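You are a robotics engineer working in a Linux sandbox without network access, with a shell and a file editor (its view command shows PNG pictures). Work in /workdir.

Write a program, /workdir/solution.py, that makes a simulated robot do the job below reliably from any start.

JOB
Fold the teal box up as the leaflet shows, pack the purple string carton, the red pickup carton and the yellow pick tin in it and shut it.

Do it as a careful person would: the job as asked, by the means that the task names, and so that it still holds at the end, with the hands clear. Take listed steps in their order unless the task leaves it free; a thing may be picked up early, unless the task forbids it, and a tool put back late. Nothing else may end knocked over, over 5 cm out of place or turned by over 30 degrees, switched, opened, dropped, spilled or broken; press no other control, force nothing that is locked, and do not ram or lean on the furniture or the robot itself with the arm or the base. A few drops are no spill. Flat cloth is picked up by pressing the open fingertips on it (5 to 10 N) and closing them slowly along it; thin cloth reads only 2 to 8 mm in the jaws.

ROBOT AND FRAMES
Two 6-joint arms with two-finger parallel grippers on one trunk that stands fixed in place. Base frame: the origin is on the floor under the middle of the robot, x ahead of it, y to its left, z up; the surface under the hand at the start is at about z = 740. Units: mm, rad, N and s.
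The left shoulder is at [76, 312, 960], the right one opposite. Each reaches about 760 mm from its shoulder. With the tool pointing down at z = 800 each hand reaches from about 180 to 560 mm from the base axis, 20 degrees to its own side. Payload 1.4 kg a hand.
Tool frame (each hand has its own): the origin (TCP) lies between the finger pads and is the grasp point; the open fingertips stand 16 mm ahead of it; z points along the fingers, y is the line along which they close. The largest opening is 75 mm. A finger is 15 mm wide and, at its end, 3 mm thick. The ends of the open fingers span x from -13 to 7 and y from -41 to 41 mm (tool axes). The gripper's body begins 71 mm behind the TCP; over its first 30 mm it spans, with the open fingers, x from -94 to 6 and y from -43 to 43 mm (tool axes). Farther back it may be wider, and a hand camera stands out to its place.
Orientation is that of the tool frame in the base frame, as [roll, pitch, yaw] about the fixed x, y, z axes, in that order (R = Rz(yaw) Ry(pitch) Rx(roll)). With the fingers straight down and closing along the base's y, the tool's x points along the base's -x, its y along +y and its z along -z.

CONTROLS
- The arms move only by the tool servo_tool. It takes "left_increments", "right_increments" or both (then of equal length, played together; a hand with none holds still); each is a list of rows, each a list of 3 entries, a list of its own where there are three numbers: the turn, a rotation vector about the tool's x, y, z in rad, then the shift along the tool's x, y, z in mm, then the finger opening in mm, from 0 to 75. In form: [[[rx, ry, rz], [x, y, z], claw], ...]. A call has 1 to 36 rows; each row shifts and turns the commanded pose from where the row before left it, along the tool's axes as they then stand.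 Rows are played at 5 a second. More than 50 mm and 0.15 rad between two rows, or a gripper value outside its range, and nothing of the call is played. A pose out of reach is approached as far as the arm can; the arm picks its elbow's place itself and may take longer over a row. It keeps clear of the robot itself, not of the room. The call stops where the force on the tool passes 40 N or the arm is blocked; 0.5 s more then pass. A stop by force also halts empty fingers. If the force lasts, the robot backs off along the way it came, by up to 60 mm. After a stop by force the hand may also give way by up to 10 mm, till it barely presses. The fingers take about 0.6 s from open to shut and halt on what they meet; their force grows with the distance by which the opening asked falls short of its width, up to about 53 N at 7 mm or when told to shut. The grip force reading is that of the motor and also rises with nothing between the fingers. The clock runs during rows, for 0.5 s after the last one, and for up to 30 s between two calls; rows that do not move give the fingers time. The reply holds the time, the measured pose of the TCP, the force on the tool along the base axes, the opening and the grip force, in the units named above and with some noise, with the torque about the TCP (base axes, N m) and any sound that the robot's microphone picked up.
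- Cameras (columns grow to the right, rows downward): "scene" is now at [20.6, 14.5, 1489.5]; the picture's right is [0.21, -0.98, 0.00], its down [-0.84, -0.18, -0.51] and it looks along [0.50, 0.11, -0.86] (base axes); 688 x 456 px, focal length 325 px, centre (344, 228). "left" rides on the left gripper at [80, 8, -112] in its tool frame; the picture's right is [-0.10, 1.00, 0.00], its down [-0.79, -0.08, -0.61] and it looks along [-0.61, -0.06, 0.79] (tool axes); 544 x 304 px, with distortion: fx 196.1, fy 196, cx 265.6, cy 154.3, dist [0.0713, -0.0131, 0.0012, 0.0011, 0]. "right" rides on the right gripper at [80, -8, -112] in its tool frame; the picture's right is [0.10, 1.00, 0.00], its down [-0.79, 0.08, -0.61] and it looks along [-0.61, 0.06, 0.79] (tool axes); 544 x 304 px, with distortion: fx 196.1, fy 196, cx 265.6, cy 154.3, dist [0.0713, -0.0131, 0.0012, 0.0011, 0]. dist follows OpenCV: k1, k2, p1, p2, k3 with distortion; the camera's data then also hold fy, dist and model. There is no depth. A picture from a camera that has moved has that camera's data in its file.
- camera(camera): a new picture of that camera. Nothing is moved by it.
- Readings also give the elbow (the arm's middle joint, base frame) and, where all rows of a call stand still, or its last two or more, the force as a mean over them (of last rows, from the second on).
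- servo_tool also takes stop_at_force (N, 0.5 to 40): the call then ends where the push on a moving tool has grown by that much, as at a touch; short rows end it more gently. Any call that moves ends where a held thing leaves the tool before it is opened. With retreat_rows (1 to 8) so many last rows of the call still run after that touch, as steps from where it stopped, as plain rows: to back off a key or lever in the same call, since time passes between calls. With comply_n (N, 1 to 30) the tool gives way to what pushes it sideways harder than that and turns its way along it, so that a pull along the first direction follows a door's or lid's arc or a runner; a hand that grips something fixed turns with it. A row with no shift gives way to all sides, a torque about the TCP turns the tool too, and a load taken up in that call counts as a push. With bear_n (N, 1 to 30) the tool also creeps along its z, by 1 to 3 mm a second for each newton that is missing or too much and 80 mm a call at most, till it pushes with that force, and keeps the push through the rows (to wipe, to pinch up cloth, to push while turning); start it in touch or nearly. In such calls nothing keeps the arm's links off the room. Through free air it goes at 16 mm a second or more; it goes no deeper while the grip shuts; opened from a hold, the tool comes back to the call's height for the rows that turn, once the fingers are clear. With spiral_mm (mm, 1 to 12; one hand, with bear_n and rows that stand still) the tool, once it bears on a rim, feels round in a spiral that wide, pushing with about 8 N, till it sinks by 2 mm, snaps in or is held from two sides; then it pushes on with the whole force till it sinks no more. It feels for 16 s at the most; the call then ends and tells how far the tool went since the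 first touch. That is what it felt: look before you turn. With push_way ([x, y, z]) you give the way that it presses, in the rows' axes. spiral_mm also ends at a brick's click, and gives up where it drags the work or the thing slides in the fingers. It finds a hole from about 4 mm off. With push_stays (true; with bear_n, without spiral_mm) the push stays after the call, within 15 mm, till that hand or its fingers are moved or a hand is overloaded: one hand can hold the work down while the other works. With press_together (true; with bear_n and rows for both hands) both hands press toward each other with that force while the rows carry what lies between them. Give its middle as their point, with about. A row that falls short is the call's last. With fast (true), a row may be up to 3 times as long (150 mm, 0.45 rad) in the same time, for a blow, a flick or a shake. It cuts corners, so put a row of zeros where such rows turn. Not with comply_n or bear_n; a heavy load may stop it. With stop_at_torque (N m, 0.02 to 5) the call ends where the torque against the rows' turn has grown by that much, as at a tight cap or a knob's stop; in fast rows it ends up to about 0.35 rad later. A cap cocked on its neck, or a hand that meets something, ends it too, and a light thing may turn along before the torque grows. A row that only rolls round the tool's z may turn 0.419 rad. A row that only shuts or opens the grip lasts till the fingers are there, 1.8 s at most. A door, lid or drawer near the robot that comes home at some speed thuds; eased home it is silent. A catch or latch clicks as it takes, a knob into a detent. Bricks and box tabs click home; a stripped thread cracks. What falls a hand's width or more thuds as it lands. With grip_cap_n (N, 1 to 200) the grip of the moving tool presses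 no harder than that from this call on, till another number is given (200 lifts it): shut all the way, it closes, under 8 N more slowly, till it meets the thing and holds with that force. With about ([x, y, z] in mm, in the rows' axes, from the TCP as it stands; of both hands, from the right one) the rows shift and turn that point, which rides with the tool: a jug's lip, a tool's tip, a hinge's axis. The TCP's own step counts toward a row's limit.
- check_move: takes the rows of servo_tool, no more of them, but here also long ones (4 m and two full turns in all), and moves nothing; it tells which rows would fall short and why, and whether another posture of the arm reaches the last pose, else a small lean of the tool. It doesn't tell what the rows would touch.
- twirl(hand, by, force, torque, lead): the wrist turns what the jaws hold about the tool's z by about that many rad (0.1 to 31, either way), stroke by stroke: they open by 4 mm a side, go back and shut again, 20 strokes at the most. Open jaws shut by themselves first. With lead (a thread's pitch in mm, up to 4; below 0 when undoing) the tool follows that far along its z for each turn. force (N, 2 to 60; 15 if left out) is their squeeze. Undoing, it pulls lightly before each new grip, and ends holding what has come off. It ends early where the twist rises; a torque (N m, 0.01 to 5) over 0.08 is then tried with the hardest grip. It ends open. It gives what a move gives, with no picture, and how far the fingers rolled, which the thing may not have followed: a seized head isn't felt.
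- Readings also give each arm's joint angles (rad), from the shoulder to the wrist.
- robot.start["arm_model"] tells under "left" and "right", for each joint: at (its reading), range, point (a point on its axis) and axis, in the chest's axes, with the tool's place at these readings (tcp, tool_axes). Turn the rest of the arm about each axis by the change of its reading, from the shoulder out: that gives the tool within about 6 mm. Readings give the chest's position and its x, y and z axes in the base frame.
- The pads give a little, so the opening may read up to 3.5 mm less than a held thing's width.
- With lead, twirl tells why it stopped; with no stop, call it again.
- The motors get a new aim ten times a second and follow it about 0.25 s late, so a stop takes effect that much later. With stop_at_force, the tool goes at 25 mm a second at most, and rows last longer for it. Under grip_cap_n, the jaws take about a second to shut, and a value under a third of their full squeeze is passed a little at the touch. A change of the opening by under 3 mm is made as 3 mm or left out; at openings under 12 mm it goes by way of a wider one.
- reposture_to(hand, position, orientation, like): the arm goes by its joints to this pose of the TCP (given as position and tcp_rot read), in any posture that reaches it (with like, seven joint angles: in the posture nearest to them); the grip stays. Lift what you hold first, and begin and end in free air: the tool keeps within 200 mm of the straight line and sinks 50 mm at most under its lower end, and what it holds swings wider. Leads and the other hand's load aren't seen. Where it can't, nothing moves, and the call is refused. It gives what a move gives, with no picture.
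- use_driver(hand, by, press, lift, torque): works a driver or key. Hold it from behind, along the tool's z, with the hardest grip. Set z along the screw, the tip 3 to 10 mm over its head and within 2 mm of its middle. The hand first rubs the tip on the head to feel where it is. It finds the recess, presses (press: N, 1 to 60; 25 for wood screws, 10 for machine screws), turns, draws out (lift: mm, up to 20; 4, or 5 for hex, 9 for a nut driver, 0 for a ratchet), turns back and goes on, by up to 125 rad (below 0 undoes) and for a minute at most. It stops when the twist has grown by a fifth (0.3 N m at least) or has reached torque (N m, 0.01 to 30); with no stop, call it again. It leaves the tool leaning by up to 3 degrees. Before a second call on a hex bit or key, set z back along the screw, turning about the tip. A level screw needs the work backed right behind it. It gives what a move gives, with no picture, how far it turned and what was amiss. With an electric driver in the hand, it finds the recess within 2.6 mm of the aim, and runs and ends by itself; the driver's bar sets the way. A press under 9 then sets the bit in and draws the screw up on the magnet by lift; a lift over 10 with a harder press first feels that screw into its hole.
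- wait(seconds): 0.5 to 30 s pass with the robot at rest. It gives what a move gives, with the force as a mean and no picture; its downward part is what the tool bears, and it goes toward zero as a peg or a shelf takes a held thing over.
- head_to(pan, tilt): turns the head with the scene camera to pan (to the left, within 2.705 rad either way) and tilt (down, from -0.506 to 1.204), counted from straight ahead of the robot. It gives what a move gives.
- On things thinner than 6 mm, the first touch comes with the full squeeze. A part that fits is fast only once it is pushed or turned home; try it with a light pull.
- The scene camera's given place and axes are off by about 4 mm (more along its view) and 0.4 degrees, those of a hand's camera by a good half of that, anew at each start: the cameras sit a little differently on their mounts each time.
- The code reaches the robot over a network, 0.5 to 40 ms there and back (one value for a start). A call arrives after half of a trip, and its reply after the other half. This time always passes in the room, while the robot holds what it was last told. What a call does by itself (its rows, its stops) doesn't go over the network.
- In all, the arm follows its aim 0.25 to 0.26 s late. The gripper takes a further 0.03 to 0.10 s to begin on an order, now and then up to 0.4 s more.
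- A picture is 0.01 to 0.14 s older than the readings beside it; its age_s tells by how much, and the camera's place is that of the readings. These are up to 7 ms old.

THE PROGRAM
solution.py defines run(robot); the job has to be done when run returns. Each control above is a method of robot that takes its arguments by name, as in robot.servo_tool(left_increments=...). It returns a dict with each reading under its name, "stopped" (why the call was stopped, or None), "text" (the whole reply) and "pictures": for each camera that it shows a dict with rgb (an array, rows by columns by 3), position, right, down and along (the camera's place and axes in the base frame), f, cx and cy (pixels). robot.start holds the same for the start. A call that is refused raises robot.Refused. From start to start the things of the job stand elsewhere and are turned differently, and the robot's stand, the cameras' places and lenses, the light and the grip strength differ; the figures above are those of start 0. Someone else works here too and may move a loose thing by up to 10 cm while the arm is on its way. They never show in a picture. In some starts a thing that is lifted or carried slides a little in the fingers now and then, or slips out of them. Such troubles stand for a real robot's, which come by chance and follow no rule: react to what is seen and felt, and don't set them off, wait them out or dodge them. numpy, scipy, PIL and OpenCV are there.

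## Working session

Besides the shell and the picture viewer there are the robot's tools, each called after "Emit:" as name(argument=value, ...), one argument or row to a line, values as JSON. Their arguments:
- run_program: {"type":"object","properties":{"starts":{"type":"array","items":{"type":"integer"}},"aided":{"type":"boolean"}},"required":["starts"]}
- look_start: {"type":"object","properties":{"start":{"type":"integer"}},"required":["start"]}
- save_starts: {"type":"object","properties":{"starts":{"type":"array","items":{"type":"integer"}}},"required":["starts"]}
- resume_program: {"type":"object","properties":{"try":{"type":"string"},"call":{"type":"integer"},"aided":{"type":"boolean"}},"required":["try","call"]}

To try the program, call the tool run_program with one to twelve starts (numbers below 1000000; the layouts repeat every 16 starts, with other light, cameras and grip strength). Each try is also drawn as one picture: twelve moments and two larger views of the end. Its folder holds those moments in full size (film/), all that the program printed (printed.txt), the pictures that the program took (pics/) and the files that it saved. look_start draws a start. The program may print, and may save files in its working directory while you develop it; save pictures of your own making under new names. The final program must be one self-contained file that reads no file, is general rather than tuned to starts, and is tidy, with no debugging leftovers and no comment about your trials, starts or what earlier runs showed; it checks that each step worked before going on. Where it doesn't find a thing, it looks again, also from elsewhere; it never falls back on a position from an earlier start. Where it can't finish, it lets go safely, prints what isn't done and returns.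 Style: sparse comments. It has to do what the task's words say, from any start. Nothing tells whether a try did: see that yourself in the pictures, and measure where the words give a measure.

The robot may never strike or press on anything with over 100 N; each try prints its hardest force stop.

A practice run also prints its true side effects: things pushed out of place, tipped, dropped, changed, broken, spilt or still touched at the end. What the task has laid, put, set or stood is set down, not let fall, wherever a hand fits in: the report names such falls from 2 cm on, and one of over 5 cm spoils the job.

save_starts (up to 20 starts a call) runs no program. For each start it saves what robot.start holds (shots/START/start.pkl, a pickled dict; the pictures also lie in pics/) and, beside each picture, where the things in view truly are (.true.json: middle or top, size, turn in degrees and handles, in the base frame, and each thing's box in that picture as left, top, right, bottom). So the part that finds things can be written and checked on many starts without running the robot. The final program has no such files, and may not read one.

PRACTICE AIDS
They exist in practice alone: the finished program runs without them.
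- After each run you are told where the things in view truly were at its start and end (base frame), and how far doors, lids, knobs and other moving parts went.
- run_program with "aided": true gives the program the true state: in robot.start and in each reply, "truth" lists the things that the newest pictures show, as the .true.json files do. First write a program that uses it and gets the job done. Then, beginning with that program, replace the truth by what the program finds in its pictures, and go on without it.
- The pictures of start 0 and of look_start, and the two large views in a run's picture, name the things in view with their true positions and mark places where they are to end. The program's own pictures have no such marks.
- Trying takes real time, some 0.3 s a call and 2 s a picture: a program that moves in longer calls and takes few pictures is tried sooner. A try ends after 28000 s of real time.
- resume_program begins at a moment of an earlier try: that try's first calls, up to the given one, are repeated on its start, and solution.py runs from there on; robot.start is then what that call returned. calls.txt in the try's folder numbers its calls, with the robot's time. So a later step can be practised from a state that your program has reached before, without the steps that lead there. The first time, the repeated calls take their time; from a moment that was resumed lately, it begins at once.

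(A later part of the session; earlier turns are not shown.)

```bash
cd /workdir; awk '/STEP 5/,/STEP 7/' runs/083_start48/log.txt | cut -c1-200 | head -60; echo; for d in runs/08[123]_*; do echo -n "$d: "; grep -E "take_hold l" $d/log.txt | tail -1 | sed 's/.* w /w /' | tr '\n' ' '; grep -E "(raise_side|arrange|fold_front_wall) l" $d/log.txt | sed 's/.* w //' | head -14 | tr '\n' ' '; echo; done
```

```text
STEP 5 take hold of the blank | call 83 clock 190.4 real 239
  choose take_hold worth 0.18 room 0.20
    201 begin r [-144.8  -30.3   16.9] err [ 0.3 -0.4  2. ] F [ 1.5  1.1 -0.1] w 0.0
    201 begin l [-10.5 203.6 133.5] err [-0.5  2.4 -0.6] F [-2.6  0.3  0.4] w 75.0
    204 take_hold r [-145.2  -30.4    2.5] err [2.  0.6 9. ] F [ 0.1 -0.1  7.1] w 0.0
    206 take_hold r [-145.5  -30.6    1.2] err [ 1.7  0.4 10.7] F [-1.4 -0.4  9. ] w 0.0
    207 take_hold r [-145.1  -30.7   -1.5] err [3.  0.4 9.5] F [1.3 0.3 6.5] w 0.0
    212 take_hold l [ -9.9 152.5  27.9] err [0.1 3.3 1.6] F [-3.2  1.8  0.7] w 75.0
    214 take_hold r [-144.   -30.4   14.9] err [ 1.2 -0.4 -0.1] F [ 3.6  4.  -3.5] w 0.0
    215 take_hold r [-145.7  -31.8   43.7] err [-0.5 -1.8 -1.3] F [-0.5  1.1 -3.8] w 0.0
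    218 take_hold l [ -8.4 147.9  15.1] err [ 1.5 -4.6 12.7] F [-1.9  0.9  3.7] w 7.8
  look #28 223s trust 0.85 [ 414.8 -161.1   -1.3] roll -0  | T[[ 425. -163.  741.] -1 tilt 0] wt=12 iw=14
STEP 6 raise the near side | call 98 clock 223.1 real 290
  spot [ 425. -165.    0.] -> None 1.3s
  choose raise_side worth 0.15 room 0.20
    228 raise_side l [ 12.1 182.6  69.1] err [ 4.7 -3.5  4.9] F [-2.8  1.2  0.1] w 6.5
  look #29 228s trust 0.74 [ 421.2 -158.9   -3.7] roll 11  | T[[ 431. -161.  771.] -3 tilt 11] fs=2 fw=10 wt=12 iw=12
  choose raise_side worth 0.10 room 0.20
    235 begin r [-122.3  -19.5    6.2] err [1.2 0.4 2.2] F [-0.1 -1.8  5.2] w 72.2
    237 raise_side r [-119.3  -26.8    6.7] err [-5.8 -6.6 -6.7] F [-1.1 -0.2 -1.8] w 8.0
  look #30 237s trust 0.56 [ 438.9 -157.6    0.6] roll 9 ns=23 | T[[ 448. -160.  769.] 2 tilt 10] fs=3 ns=23 fw=8 wt=12 iw=12 bw=3
    241 raise_side l [-11.6 180.4 -20.3] err [ 9.2 -3.6  9.4] F [ 4.8 -0.8  1.4] w 7.1
    241 raise_side r [-120.   -22.1  -11.5] err [-3.6 -2.5 -0.1] F [-3.5 -0.2 -0.3] w 7.8
    244 raise_side r [-79.9 -21.2  45.8] err [-0.5 -1.1 19.7] F [-1.7 -0.7  8.6] w 7.8
    248 raise_side r [-118.8  -21.8   88.2] err [-1.4 -1.7 -2. ] F [ 1.   0.6 -1.3] w 59.8
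  look #31 248s trust 0.73 [ 439.4 -158.7    2.8] roll -0 ns=53 | T[[ 449. -160.  741.] 3 tilt 0] ns=51 fw=4 wt=14 iw=14
STEP 7 set the near side upright | call 109 clock 247.5 real 336

runs/081_start33: w 7.8 2.3 2.1 2.3 2.1 2.1 2.3 2.3 2.1 2.3 2.3 2.3 17.0 2.5 2.5 
runs/081_start36: w 4.8 2.0 2.0 2.0 2.0 2.0 2.0 2.0 2.0 2.0 2.0 2.0 2.0 2.0 17.5 
runs/081_start37: w 7.4 6.8 6.8 7.1 7.1 6.8 7.1 7.4 7.4 7.4 2.2 2.2 2.2 2.2 2.2 
runs/081_start39: w 3.2 2.8 2.8 2.8 2.8 2.8 2.8 2.8 2.8 3.2 2.8 3.2 17.6 2.8 2.4 
runs/081_start40: w 8.2 7.4 2.2 2.2 2.2 2.2 2.2 2.2 2.2 2.2 2.2 2.2 17.4 3.0 2.4 
runs/081_start41: w 8.2 6.6 6.5 6.8 6.8 7.3 7.0 6.5 6.8 7.3 7.3 7.5 7.1 7.0 7.8 
runs/081_start42: w 7.6 6.2 6.8 7.0 7.3 6.8 7.0 7.3 7.6 7.6 7.3 7.8 7.8 7.8 17.0 
runs/081_start45: w 5.5 4.9 4.9 5.2 2.1 2.1 2.1 2.1 2.1 2.1 2.1 2.1 2.1 16.9 3.1 
runs/082_start48: w 5.3 2.2 2.0 2.0 2.0 2.0 2.0 2.0 2.0 2.0 2.2 2.2 2.2 17.4 3.0 
runs/082_start49: w 5.5 4.8 4.8 5.3 5.3 4.6 4.8 2.2 2.2 2.2 2.2 2.2 2.2 17.4 3.1 
runs/082_start51: w 6.7 6.3 2.2 2.2 2.2 2.2 2.2 2.2 2.2 2.2 2.2 2.2 2.2 17.0 3.3 
runs/082_start52: w 8.1 2.2 2.2 2.2 2.2 2.2 2.2 2.2 2.2 2.2 2.2 2.2 2.2 17.6 2.7 
runs/082_start54: w 4.8 2.0 2.0 2.0 2.0 2.0 2.0 2.0 2.0 2.0 2.0 2.0 17.3 3.4 2.4 
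runs/082_start55: w 7.5 2.1 2.1 2.1 2.1 2.1 2.1 2.1 2.1 2.1 2.1 2.1 17.4 2.7 2.4 
runs/082_start56: w 6.6 2.0 2.0 2.0 2.0 2.0 2.0 2.0 2.0 2.0 2.0 2.0 17.2 3.0 2.6 
runs/082_start58: w 7.0 2.2 2.2 2.2 2.2 2.2 2.2 2.2 2.2 2.2 2.2 2.2 17.3 2.9 2.4 
runs/082_start60: w 4.8 4.4 4.1 4.4 4.4 2.2 2.2 2.2 2.2 2.2 2.2 2.2 2.2 17.0 3.0 
runs/082_start61: w 6.5 5.8 6.1 2.2 2.2 2.2 2.2 2.2 2.2 2.2 2.2 2.2 2.2 16.6 2.9 
runs/082_start62: w 2.8 2.8 2.6 2.8 2.6 2.6 2.8 2.8 2.8 2.6 2.8 2.8 2.8 16.8 2.8 
runs/082_start63: w 8.0 2.2 2.2 2.2 2.2 2.2 2.2 2.2 2.2 2.2 2.2 2.2 17.6 3.2 2.6 
runs/083_start3: w 2.5 2.5 2.5 2.5 2.5 2.5 2.5 2.5 2.5 2.5 2.5 2.5 17.1 3.1 2.5 
runs/083_start33: w 8.1 7.1 2.3 2.3 2.3 2.3 2.3 2.3 2.3 2.3 2.3 2.3 17.5 2.8 2.3 
runs/083_start39: w 6.4 5.6 2.0 2.0 2.0 2.0 2.0 2.0 2.0 2.0 2.0 2.0 17.6 2.8 2.4 
runs/083_start4: w 5.9 5.6 5.6 5.9 2.1 2.1 2.1 2.1 2.1 2.1 2.1 2.1 2.1 2.1 2.1 
runs/083_start45: w 2.6 2.6 2.6 2.6 2.6 2.6 2.6 2.6 2.6 2.6 2.6 2.6 16.9 2.9 2.3 
runs/083_start48: w 7.8 6.5 7.1 7.4 7.6 7.4 7.4 7.7 7.7 7.8 6.2 7.4 7.0 6.5 17.0 
runs/083_start49: w 7.3 5.9 6.4 6.6 6.6 6.2 6.2 6.6 6.8 6.8 6.4 7.3 7.3 7.3 16.9 
runs/083_start52: w 8.2 2.2 2.2 2.2 2.2 2.2 2.2 2.2 2.2 2.2 2.2 2.2 16.9 2.9 2.4 
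runs/083_start54: w 7.5 6.5 6.8 7.1 7.1 6.5 6.5 7.1 7.1 7.1 2.0 2.0 2.0 2.0 2.0 
runs/083_start8: w 7.9 2.2 2.2 2.2 2.2 2.2 2.2 2.2 2.2 2.2 2.2 2.2 17.6 2.6 2.4 
```

```bash
cd /workdir; cat src/a.py
```

```text
import re
from functools import partial
from itertools import product

import cv2
import numpy as np
from scipy.ndimage import distance_transform_edt, map_coordinates, maximum_filter, median_filter, minimum_filter, uniform_filter, uniform_filter1d
from scipy.optimize import least_squares, nnls
from scipy.spatial.distance import cdist
from scipy.spatial.transform import Rotation

TABLE = 740.0
TIP = 16.0
OPEN = 75.0


def V(*a):
    return np.array(a, float)


def rot(v):
    return cv2.Rodrigues(np.array(v, float))[0]


def unrot(R):
    return Rotation.from_matrix(R).as_rotvec()


def Rx(deg):
    return rot([np.radians(deg), 0, 0])


def Ry(deg):
    return rot([0, np.radians(deg), 0])


def Rz(deg):
    return rot([0, 0, np.radians(deg)])


def sin(deg):
    return np.sin(np.radians(deg))


def cos(deg):
    return np.cos(np.radians(deg))


DOWN = np.diag([-1.0, 1.0, -1.0])


class Setback(Exception):
    """A step went otherwise than planned."""


# ---------------------------------------------------------------- poses: (TCP, rotation, opening of the jaws)

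def tip(p, Q, opening=0, finger=0):
    """The pose that has p between its fingertips, or at the tip of one finger."""
    return p - Q @ V(0, finger * opening / 2, TIP), Q, opening


def tip_of(pose, finger=0):
    return pose[0] + pose[1] @ V(0, finger * pose[2] / 2, TIP)


def altered(pose, up=0, back=0, opening=None):
    p, Q, w = pose
    return p + V(0, 0, up) - back * Q[:, 2], Q, w if opening is None else opening


def blend(a, b, t):
    return a[0] + (b[0] - a[0]) * t, a[1] @ rot(unrot(a[1].T @ b[1]) * t), a[2] + (b[2] - a[2]) * t


def shares(n):
    return np.arange(1, n + 1) / n


def gap(balls, others):
    """The least distance between two sets of balls (x, y, z, radius)."""
    return (cdist(balls[:, :3], others[:, :3]) - balls[:, 3:] - others[:, 3]).min(initial=1000)


def dots(points, radius=0):
    return np.c_[points, np.full(len(points), radius)]


def distance(beyond):
    """The signed distances from a block of points that lie so far beyond its faces."""
    return np.linalg.norm(np.maximum(beyond, 0), axis=1) + np.minimum(beyond.max(1), 0)


def trunk_gap(balls):
    x, y, z = balls[:, 0], abs(balls[:, 1]), balls[:, 2]
    beam = distance(np.c_[x - 166, y - 437, np.maximum(758 - z, z - 867)])
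    shoulder = np.sqrt((x - 60) ** 2 + (y - 300) ** 2 + (z - np.clip(z, 800, 978)) ** 2) - 60
    return (np.minimum(beam, shoulder) - balls[:, 3]).min()


# ---------------------------------------------------------------- arms

class Arm:
    """Kinematics of one arm, and a model of how its true pose differs from its readings."""

    LIMITS = np.array([[-2.583, 3.019], [-1.536, 2.059], [0.035, 3.054], [-1.536, 1.536], [0.035, 3.107], [-2.059, 2.059]])
    # joint offsets (deg), shoulder turn (deg) and shift, camera shift and turn (deg), sag of the joints (deg)
    PRIOR = V(0, 0, 0, 0, 0, 0, 0, -1, 0, 0, 0, 0, 0, 0, 0, 0, 0, 0, 0, .5, -.5, 2, 1.7, 0)
    SPREAD = V(1.2, 1.2, 1.2, 1.2, 1.6, 1.6, .5, .5, .7, 7, 7, 5, 1.6, 1.6, 2, .3, .3, .3, .01, .5, .5, .7, .7, .3)
    STIFFNESS = V(80, 80, 80, 22, 12, 12) * 1000

    def __init__(self, name, start):
        self.name = name
        s = self.side = 1 if name == 'left' else -1
        self.points = np.array([[60, 300 * s, 919], [80, 300 * s, 960], [80, 300 * s, 1224], [20, 300 * s, 1469],
                                [20, 300 * s, 1543], [20, 300 * s, 1543]], float)
        self.axes = np.array([[0, 0, -s], [0, 1, 0], [0, 1, 0], [0, 1, 0], [-s, 0, 0], [0, 1, 0]], float)
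        self.tcp0 = V(64, 133.7 * s, 1543)
        self.tool0 = np.array([[1, 0, 0], [0, 0, -s], [0, s, 0]], float)
        self.rest = V(250, 520 * s, 1000), Rz(45 * s) @ Ry(-25) @ DOWN, 0
        self.par, self.sights, self.barred = self.PRIOR.copy(), [], []
        self.update(start)
        self.aim = self.read
        self.grip, self.astray = self.width, False
        c, C = camera_pose(start['pictures'][name])
        p, R = self.read
        self.mount = R.T @ (c - p), R.T @ C

    def update(self, reply):
        n = self.name
        self.read = V(*reply[n + '_position']), Rotation.from_euler('xyz', reply[n + '_tcp_rot']).as_matrix()
        self.width, self.angles = reply[n + '_width'], reply[n + '_joint angles']

    def forward(self, q):
        R, t, points, axes = np.eye(3), np.zeros(3), [], []
        for point, axis, angle in zip(self.points, self.axes, q):
            points.append(R @ point + t)
            axes.append(R @ axis)
            Q = rot(axis * angle)
            t, R = t + R @ (point - Q @ point), R @ Q
        return R @ self.tcp0 + t, R @ self.tool0, np.array(points), np.array(axes)

    def joints(self, p, R):
        """Joint angles for a pose, and the margin left to the limits (negative: out of reach)."""
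        s = self.side
        w = p - 166.3 * R[:, 2] - 44 * R[:, 0] - V(60, 300 * s, 960)
        a = np.arctan2(w[1], w[0])
        M = rot([0, 0, -a]) @ R @ self.tool0.T
        pitch = np.arctan2(-s * M[0, 1], -s * M[2, 1])
        r, z = np.hypot(w[0], w[1]) - 20 - 74 * np.sin(pitch), w[2] - 74 * np.cos(pitch)
        upper, fore, d = 264, np.hypot(60, 245), np.hypot(r, z)
        e = np.arccos(np.clip((d * d - upper ** 2 - fore ** 2) / (2 * upper * fore), -1, 1))
        q2 = np.arctan2(r, z) - np.arctan2(fore * np.sin(e), upper + fore * np.cos(e))
        q3 = e + np.arctan2(60, 245)
        q = V(-s * a, q2, q3, (pitch - q2 - q3 + np.pi) % (2 * np.pi) - np.pi,
              np.arccos(np.clip(M[1, 1], -1, 1)), np.arctan2(-s * M[1, 0], s * M[1, 2]))
        return q, min((q - self.LIMITS[:, 0]).min(), (self.LIMITS[:, 1] - q).min(), (upper + fore - d) / 100)

    def posture(self, p, R):
        q = self.joints(p, R)[0]
        p0, R0, points, axes = self.forward(q)
        load = np.einsum('ij,ij->i', axes, np.cross(p0 - 60 * R0[:, 2] - points, [0, 0, -1])) / 400
        return q, load, p - p0

    def truly(self, posture, par):
        q, load, rest = posture
        p, R = self.forward(q + np.radians(par[:6] + par[18:] * load))[:2]
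        Q, o = rot(np.radians(par[6:9])), self.points[0]
        return o + Q @ (p + rest - o) + par[9:12], Q @ R

    def true_of(self, p, R):
        return self.truly(self.posture(p, R), self.par)

    def read_of(self, p, R, rounds=3):
        a, A = p, R
        for _ in range(rounds):
            t, T = self.true_of(a, A)
            a, A = a + p - t, R @ T.T @ A
        return a, A

    def posture_of(self, picture):
        c, C = camera_pose(picture)
        R = C @ self.mount[1].T
        return self.posture(c - R @ self.mount[0], R)

    def eye(self, posture, par):
        p, R = self.truly(posture, par)
        return p + R @ (self.mount[0] + par[12:15]), R @ rot(np.radians(par[15:18])) @ self.mount[1]

    def learn(self, sights):
        """Fit the model to sights: (posture, measured pose of the hand's camera, weight matrix)."""
        def misfit(x):
            eyes = [self.eye(sight[0], self.PRIOR + x * self.SPREAD) for sight in sights]
            return np.concatenate([W @ np.r_[e - c, np.degrees(unrot(E @ C.T))] for (e, E), (_, (c, C), W) in zip(eyes, sights)] + [x])
        self.sights = sights
        self.par = self.PRIOR + self.SPREAD * least_squares(misfit, (self.par - self.PRIOR) / self.SPREAD, loss='soft_l1', f_scale=2, ftol=1e-4).x

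    @property
    def pose(self):
        return *self.true_of(*self.read), self.width

    @property
    def goal(self):
        return *self.true_of(*self.aim), self.grip

    @property
    def parked(self):
        return np.linalg.norm(self.goal[0] - self.rest[0]) < 45

    def azimuth(self, point):
        return np.degrees(np.arctan2(point[1] - 300 * self.side, point[0] - 60))

    def pushing(self, pose, force, finger=0):
        """The aim at which the soft arm comes to rest at this pose while it pushes with this force."""
        q = self.joints(*pose[:2])[0]
        p0, R0, points, axes = self.forward(q)
        p1, R1 = self.forward(q + np.cross(axes, tip_of(pose, finger) - points) @ force / self.STIFFNESS)[:2]
        return pose[0] + p1 - p0, R1 @ R0.T @ pose[1], pose[2]

    def body(self, q, opening):
        """Balls round the hand and forearm, the wrist last; and how far the arm is from the trunk."""
        p, R, points, _ = self.forward(q)
        h = opening / 2
        jaw = [(-70, 22, -85, 26), (-18, 22, -85, 26), (-12, h + 10, -40, 18), (-50, h + 12, -50, 16), (-3, h + 4, -12, 11), (0, h, 9, 7)]
        hand = np.array([(-44, 0, -125, 30), (80, 8 * self.side, -112, 24), (30, 0, -112, 20)] + jaw + [(x, -y, z, r) for x, y, z, r in jaw], float)
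        hand[:, :3] = p + hand[:, :3] @ R.T
        balls = np.vstack([hand, dots(np.linspace(points[2], points[3], 5), 40), dots(points[4:5], 40)])
        jaw = [(-44, 25, -80, 26), (0, h, 5, 0), (-55, h + 8, -45, 12)]
        core = np.array([(-44, 0, -125, 16), (80, 8 * self.side, -112, 26)] + jaw + [(x, -y, z, r) for x, y, z, r in jaw], float)
        core[:, :3] = p + core[:, :3] @ R.T
        mast = distance(abs(points[3:5, :2] + (500, 0)) - (500, 120)).min() - 26
        return balls, min(mast, trunk_gap(np.vstack([core, (*points[3], 23), (*points[4], 37)])))

    def swept(self, poses):
        return np.vstack([self.body(self.joints(p, R)[0], opening)[0] for p, R, opening in poses])

    def shadow(self):
        """Balls round all of the arm that can hide things from a camera."""
        q = self.joints(*self.pose[:2])[0]
        _, shoulder, elbow, bend, wrist, _ = self.forward(q)[2]
        return np.vstack([self.body(q, self.width)[0] + V(0, 0, 0, 3), dots(np.linspace(shoulder, elbow, 6), 52),
                          dots(np.linspace(elbow, bend, 8), np.linspace(62, 42, 8)), dots(np.linspace(bend, 1.6 * wrist - 0.6 * bend, 4), 42)])
```

```bash
cd /workdir; ls runs/083_start48; sed -n 94,100p runs/083_start48/calls.txt | cut -c1-400; awk '/STEP 7/,/STEP 15/' runs/083_start48/log.txt | grep -E "STEP| l \[|look|SETB" | cut -c1-190 | head -70
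```

```text
calls.txt
film
film.png
log.txt
pics
printed.txt
shots.pkl
solution.py
steps.pkl
94 214.3 s servo_tool
95 215.2 s servo_tool
96 218.5 s servo_tool
97 223.1 s servo_tool
98 223.1 s camera
99 228.2 s servo_tool
100 228.2 s camera
STEP 7 set the near side upright | call 109 clock 247.5 real 336
    257 arrange l [-38.  194.1  20.4] err [ 6.5 -8.8 17.4] F [-0.7  0.7  4.5] w 7.4
  look #33 257s trust 0.85 [ 383.6 -152.2   -5.6] roll -0  | T[[ 393. -154.  741.] -5 tilt 0] ns=50 fw=2 wt=13 iw=14
    261 arrange l [-17.  184.3  20.8] err [ 4.7 -8.1 17.4] F [0.9 1.3 4.1] w 7.6
  look #34 261s trust 0.84 [ 364.  -152.4   -9.4] roll -0  | T[[ 373. -154.  741.] -9 tilt 0] ns=50 fw=3 wt=12 iw=14
  look #35 288s trust 0.72 [ 362.4 -149.2  -10.2] roll -0 ns=87 nfe=-14 nbe=-12 | T[[ 371. -151.  741.] -10 tilt 0] ns=88 nfe=-13 nbe=-13 wt=12 iw=14
STEP 8 raise the far side | call 122 clock 287.6 real 430
    302 raise_side l [-52.2 179.9  54.7] err [-8.2 -7.3  3.1] F [1.1 0.4 1.6] w 7.4
  look #37 302s trust 0.73 [ 335.2 -152.3   -7.4] roll -37  | T[[ 342. -154.  774.] -10 tilt 37] ns=87 nfe=-13 nbe=-13 wt=9 iw=10
  look #38 313s trust 0.76 [ 327.9 -151.1   -8.4] roll -37 fs=26 | T[[ 335. -153.  770.] -13 tilt 38] fs=25 ns=87 nfe=-13 nbe=-13 wt=8 iw=10
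    316 raise_side l [-15.2 189.4 -29. ] err [-0.9 -4.6 11.8] F [-2.1  0.4  5. ] w 7.4
  look #39 322s trust 0.74 [ 347. -152.   -8.] roll -0 fs=66 | T[[ 355. -154.  742.] -8 tilt 1] fs=65 ns=87 nfe=-13 nbe=-13 wt=11 iw=12
STEP 9 set the far side upright | call 134 clock 322.5 real 526
    334 arrange l [ 41.9 166.5  13.6] err [ 4.3 -7.9 18.9] F [2.1 0.1 4.2] w 7.7
  look #41 334s trust 0.82 [ 373.2 -178.7  -14.9] roll -0  | T[[ 381. -181.  741.] -14 tilt 0] fs=65 ns=87 nfe=-13 nbe=-13 wt=10 iw=12
    338 arrange l [ -9.1 184.8  11.9] err [ 6.1 -7.3 17.5] F [-4.8  0.4  4.2] w 7.7
  look #42 338s trust 0.84 [ 380.3 -187.   -12.6] roll -0  | T[[ 388. -189.  742.] -12 tilt 0] fs=65 ns=87 nfe=-13 nbe=-13 wt=9 iw=10
  look #43 368s trust 0.75 [ 383.9 -186.7  -11.3] roll -0 fs=88 ffe=-17 fbe=-18 | T[[ 393. -189.  741.] -11 tilt 0] fs=89 ns=87 ffe=-17 nfe=-13 fbe=-17 nbe=-13 wt=7 iw=9
STEP 10 fold the near front ear in | call 147 clock 367.6 real 653
    378 arrange l [-29.1 148.2   9. ] err [10.2 -8.7 18. ] F [0.7 0.2 3.4] w 7.8
  look #45 378s trust 0.81 [ 391.6 -228.5   -1.1] roll -0  | T[[ 400. -231.  742.] -1 tilt 0] fs=89 ns=87 ffe=-17 nfe=-13 fbe=-17 nbe=-13 wt=6 iw=8
  look #46 402s trust 0.78 [ 389.7 -229.4   -1.1] roll -0 nfe=88 | T[[ 399. -231.  741.] -1 tilt 0] fs=89 ns=87 ffe=-17 nfe=87 fbe=-17 nbe=-13 wt=5 iw=7
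STEP 11 fold the far front ear in | call 158 clock 402.4 real 745
    405 arrange l [ -8.3 197.    4. ] err [ 6.4 -7.7 15. ] F [ 0.9 -0.8  3. ] w 6.2
  look #48 428s trust 0.69 [ 389.1 -229.4   -1.8] roll -0 ffe=87 | T[[ 397. -230.  742.] -1 tilt 0] fs=87 ns=87 ffe=88 nfe=87 fbe=-17 nbe=-13 wt=3 iw=4
STEP 12 fold the far back ear in | call 167 clock 427.9 real 804
    431 arrange l [-10.9 200.3   3.4] err [  7.  -10.2  12. ] F [-0.   0.5  1.5] w 7.4
  look #50 455s trust 0.71 [ 390.  -226.3   -1.3] roll -0 fbe=88 | T[[ 398. -229.  742.] -1 tilt 0] fs=85 ns=87 ffe=88 nfe=87 fbe=87 nbe=-13 wt=2 iw=3
STEP 13 fold the near back ear in | call 176 clock 454.9 real 882
    457 arrange l [-10.2 199.2   3.6] err [  6.9 -11.5  12.1] F [-1.7 -0.6  0.8] w 7.0
  look #52 479s trust 0.63 [ 388.9 -224.6   -1. ] roll -0 nbe=85 | T[[ 398. -228.  742.] -1 tilt 0] fs=85 ns=87 ffe=88 nfe=87 fbe=87 nbe=87 wt=2 iw=3
STEP 14 fold the front wall | call 185 clock 479.2 real 948
    482 arrange l [ -9.  198.9   3.4] err [  6.5 -12.4  11.8] F [ 1.5 -1.3  1.1] w 6.5
    491 fold_front_wall l [  2.  165.1   8.5] err [  3.7  36.9 -10.4] F [-2.5 16.   7.5] w 17.0
    492 fold_front_wall l [  1.1 166.1   0.9] err [ 3.4 28.6 -4.7] F [-0.6 13.7  6.2] w 0.0
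  SETBACK Setback('the left hand has missed the card') ['fold_front_wall', 'check_grip', 'require'] T[[ 402. -260.  741.] -2 tilt 0] fs=85 ns=87 ffe=88 nfe=87 fbe=87 nbe=86
    498 let_go l [ -1.7 137.7  13.8] err [ 0.6 -0.9  2.1] F [ 1.3  0.7 -0.8] w 22.0
    500 let_go l [ -0.2 207.8  83.9] err [ 1.9 -0.1 -2.1] F [ 5.5 -3.5 -2.2] w 22.0
  look #54 504s trust 0.72 [ 393.4 -265.    -2.3] roll -0  | T[[ 402. -267.  741.] -2 tilt 0] fs=85 ns=87 ffe=88 nfe=86 fbe=86 nbe=86
    506 let_go l [-169.8  785.2  245.3] err [-0.8  0.2 -1.2] F [-0.2 -1.7 -0.7] w 22.0
    507 let_go l [-193.2  758.8  346.3] err [ 0.5  0.  -2.2] F [-3.1 -3.7 -7.8] w 22.0
  look #55 507s trust 0.78 [ 393.4 -265.7   -2.3] roll -0  | T[[ 402. -267.  741.] -2 tilt 0] fs=85 ns=87 ffe=88 nfe=86 fbe=86 nbe=86
    521 begin l [ -9.4 171.3  21.8] err [0.6 2.9 2.3] F [-1.9  1.6  1.7] w 40.0
    523 take_hold_again l [-10.8 175.8  11.7] err [-0.7  2.8 -2.5] F [-1.1 -0.2 -0.7] w 0.0
  SETBACK Setback('the left hand has missed the card') ['fold_front_wall', 'hold_blank', 'take_hold_again', 'check_grip', 'require'] T[[ 402. -267.  742.] -2 tilt 0] fs=85 ns=87 ffe=88 nfe=8
    528 let_go l [ -9.6 175.8  12.2] err [ 1.2  0.2 -0.5] F [ 4.  -3.3 -1.5] w 22.0
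    530 let_go l [-11.3 231.5  99.6] err [-1.1  1.2 -3.3] F [-7.4  3.1 -0.6] w 22.0
  look #56 534s trust 0.72 [ 393.5 -265.5   -2.3] roll -0  | T[[ 402. -267.  741.] -2 tilt 0] fs=85 ns=87 ffe=88 nfe=86 fbe=86 nbe=86
    535 let_go l [-168.2  785.8  245.5] err [ 0.3 -0.2 -1. ] F [-0.5 -0.4 -2.1] w 22.0
    537 let_go l [-193.2  760.4  346.1] err [ 0.3  0.7 -2.3] F [-2.2 -2.2 -6.5] w 22.0
  look #57 537s trust 0.78 [ 393.3 -265.8   -2.3] roll -0  | T[[ 402. -267.  741.] -2 tilt 0] fs=85 ns=87 ffe=88 nfe=86 fbe=86 nbe=86
    550 begin l [ -9.2 170.3  22.1] err [0.8 1.9 2.6] F [-2.7  1.6  1.8] w 40.0
    552 take_hold_again l [ -9.6 174.6  11.6] err [ 0.4  1.7 -2.5] F [ 0.3 -0.2 -1. ] w 0.0
  SETBACK Setback('the left hand has missed the card') ['fold_front_wall', 'hold_blank', 'take_hold_again', 'check_grip', 'require'] T[[ 402. -267.  742.] -2 tilt 0] fs=85 ns=87 ffe=88 nfe=8
    558 let_go l [ -9.  175.1  12.2] err [ 0.8  0.7 -0.6] F [-1.7  0.9 -0.4] w 22.0
    559 let_go l [ -9.  227.2  99.9] err [ 0.4 -2.1 -2.7] F [ 8.  -4.  -1.6] w 22.0
  look #58 563s trust 0.72 [ 393.3 -265.7   -2.2] roll -0  | T[[ 402. -267.  742.] -2 tilt 0] fs=85 ns=87 ffe=88 nfe=86 fbe=86 nbe=86
    565 let_go l [-164.7  785.4  243.4] err [ 0.7 -0.8 -1.6] F [-2.  -0.8 -1.5] w 22.0
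    566 let_go l [-189.4  760.5  345. ] err [ 0.9  0.6 -1.9] F [-1.1 -5.  -7.5] w 22.0
  look #59 566s trust 0.78 [ 393.3 -265.7   -2.3] roll -0  | T[[ 402. -267.  742.] -2 tilt 0] fs=85 ns=87 ffe=88 nfe=86 fbe=86 nbe=86
    580 begin l [ -8.9 170.7  21.6] err [1.2 2.2 2.1] F [-1.3  1.   1.2] w 40.0
    582 take_hold_again l [ -9.  174.9  12.6] err [ 1.   2.  -1.5] F [ 1.4 -0.9 -0.8] w 0.0
  SETBACK Setback('the left hand has missed the card') ['fold_front_wall', 'hold_blank', 'take_hold_again', 'check_grip', 'require'] T[[ 402. -267.  741.] -2 tilt 0] fs=85 ns=87 ffe=88 nfe=8
    587 let_go l [ -8.8 176.6  12.1] err [ 0.2  1.7 -1.5] F [-1.9  0.8  0. ] w 22.0
    588 let_go l [ -5.8 228.5 100.9] err [ 2.8 -1.  -2.8] F [ 0.7 -0.5 -2.4] w 22.0
  look #60 592s trust 0.73 [ 393.4 -265.6   -2.3] roll -0  | T[[ 402. -267.  741.] -2 tilt 0] fs=85 ns=87 ffe=88 nfe=86 fbe=86 nbe=86
    594 let_go l [-165.9  784.9  244.7] err [ 0.9 -0.6 -1.6] F [-3.4 -3.5 -2.8] w 22.0
    595 let_go l [-191.1  760.6  344.5] err [ 0.7  1.2 -3.8] F [-0.9 -5.4 -7.9] w 22.0
  look #61 595s trust 0.78 [ 393.2 -265.8   -2.3] roll -0  | T[[ 402. -267.  741.] -2 tilt 0] fs=85 ns=87 ffe=88 nfe=86 fbe=86 nbe=86
    609 begin l [ -8.7 169.3  21.8] err [1.3 0.9 2.3] F [-2.4  1.2  1.6] w 40.0
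```

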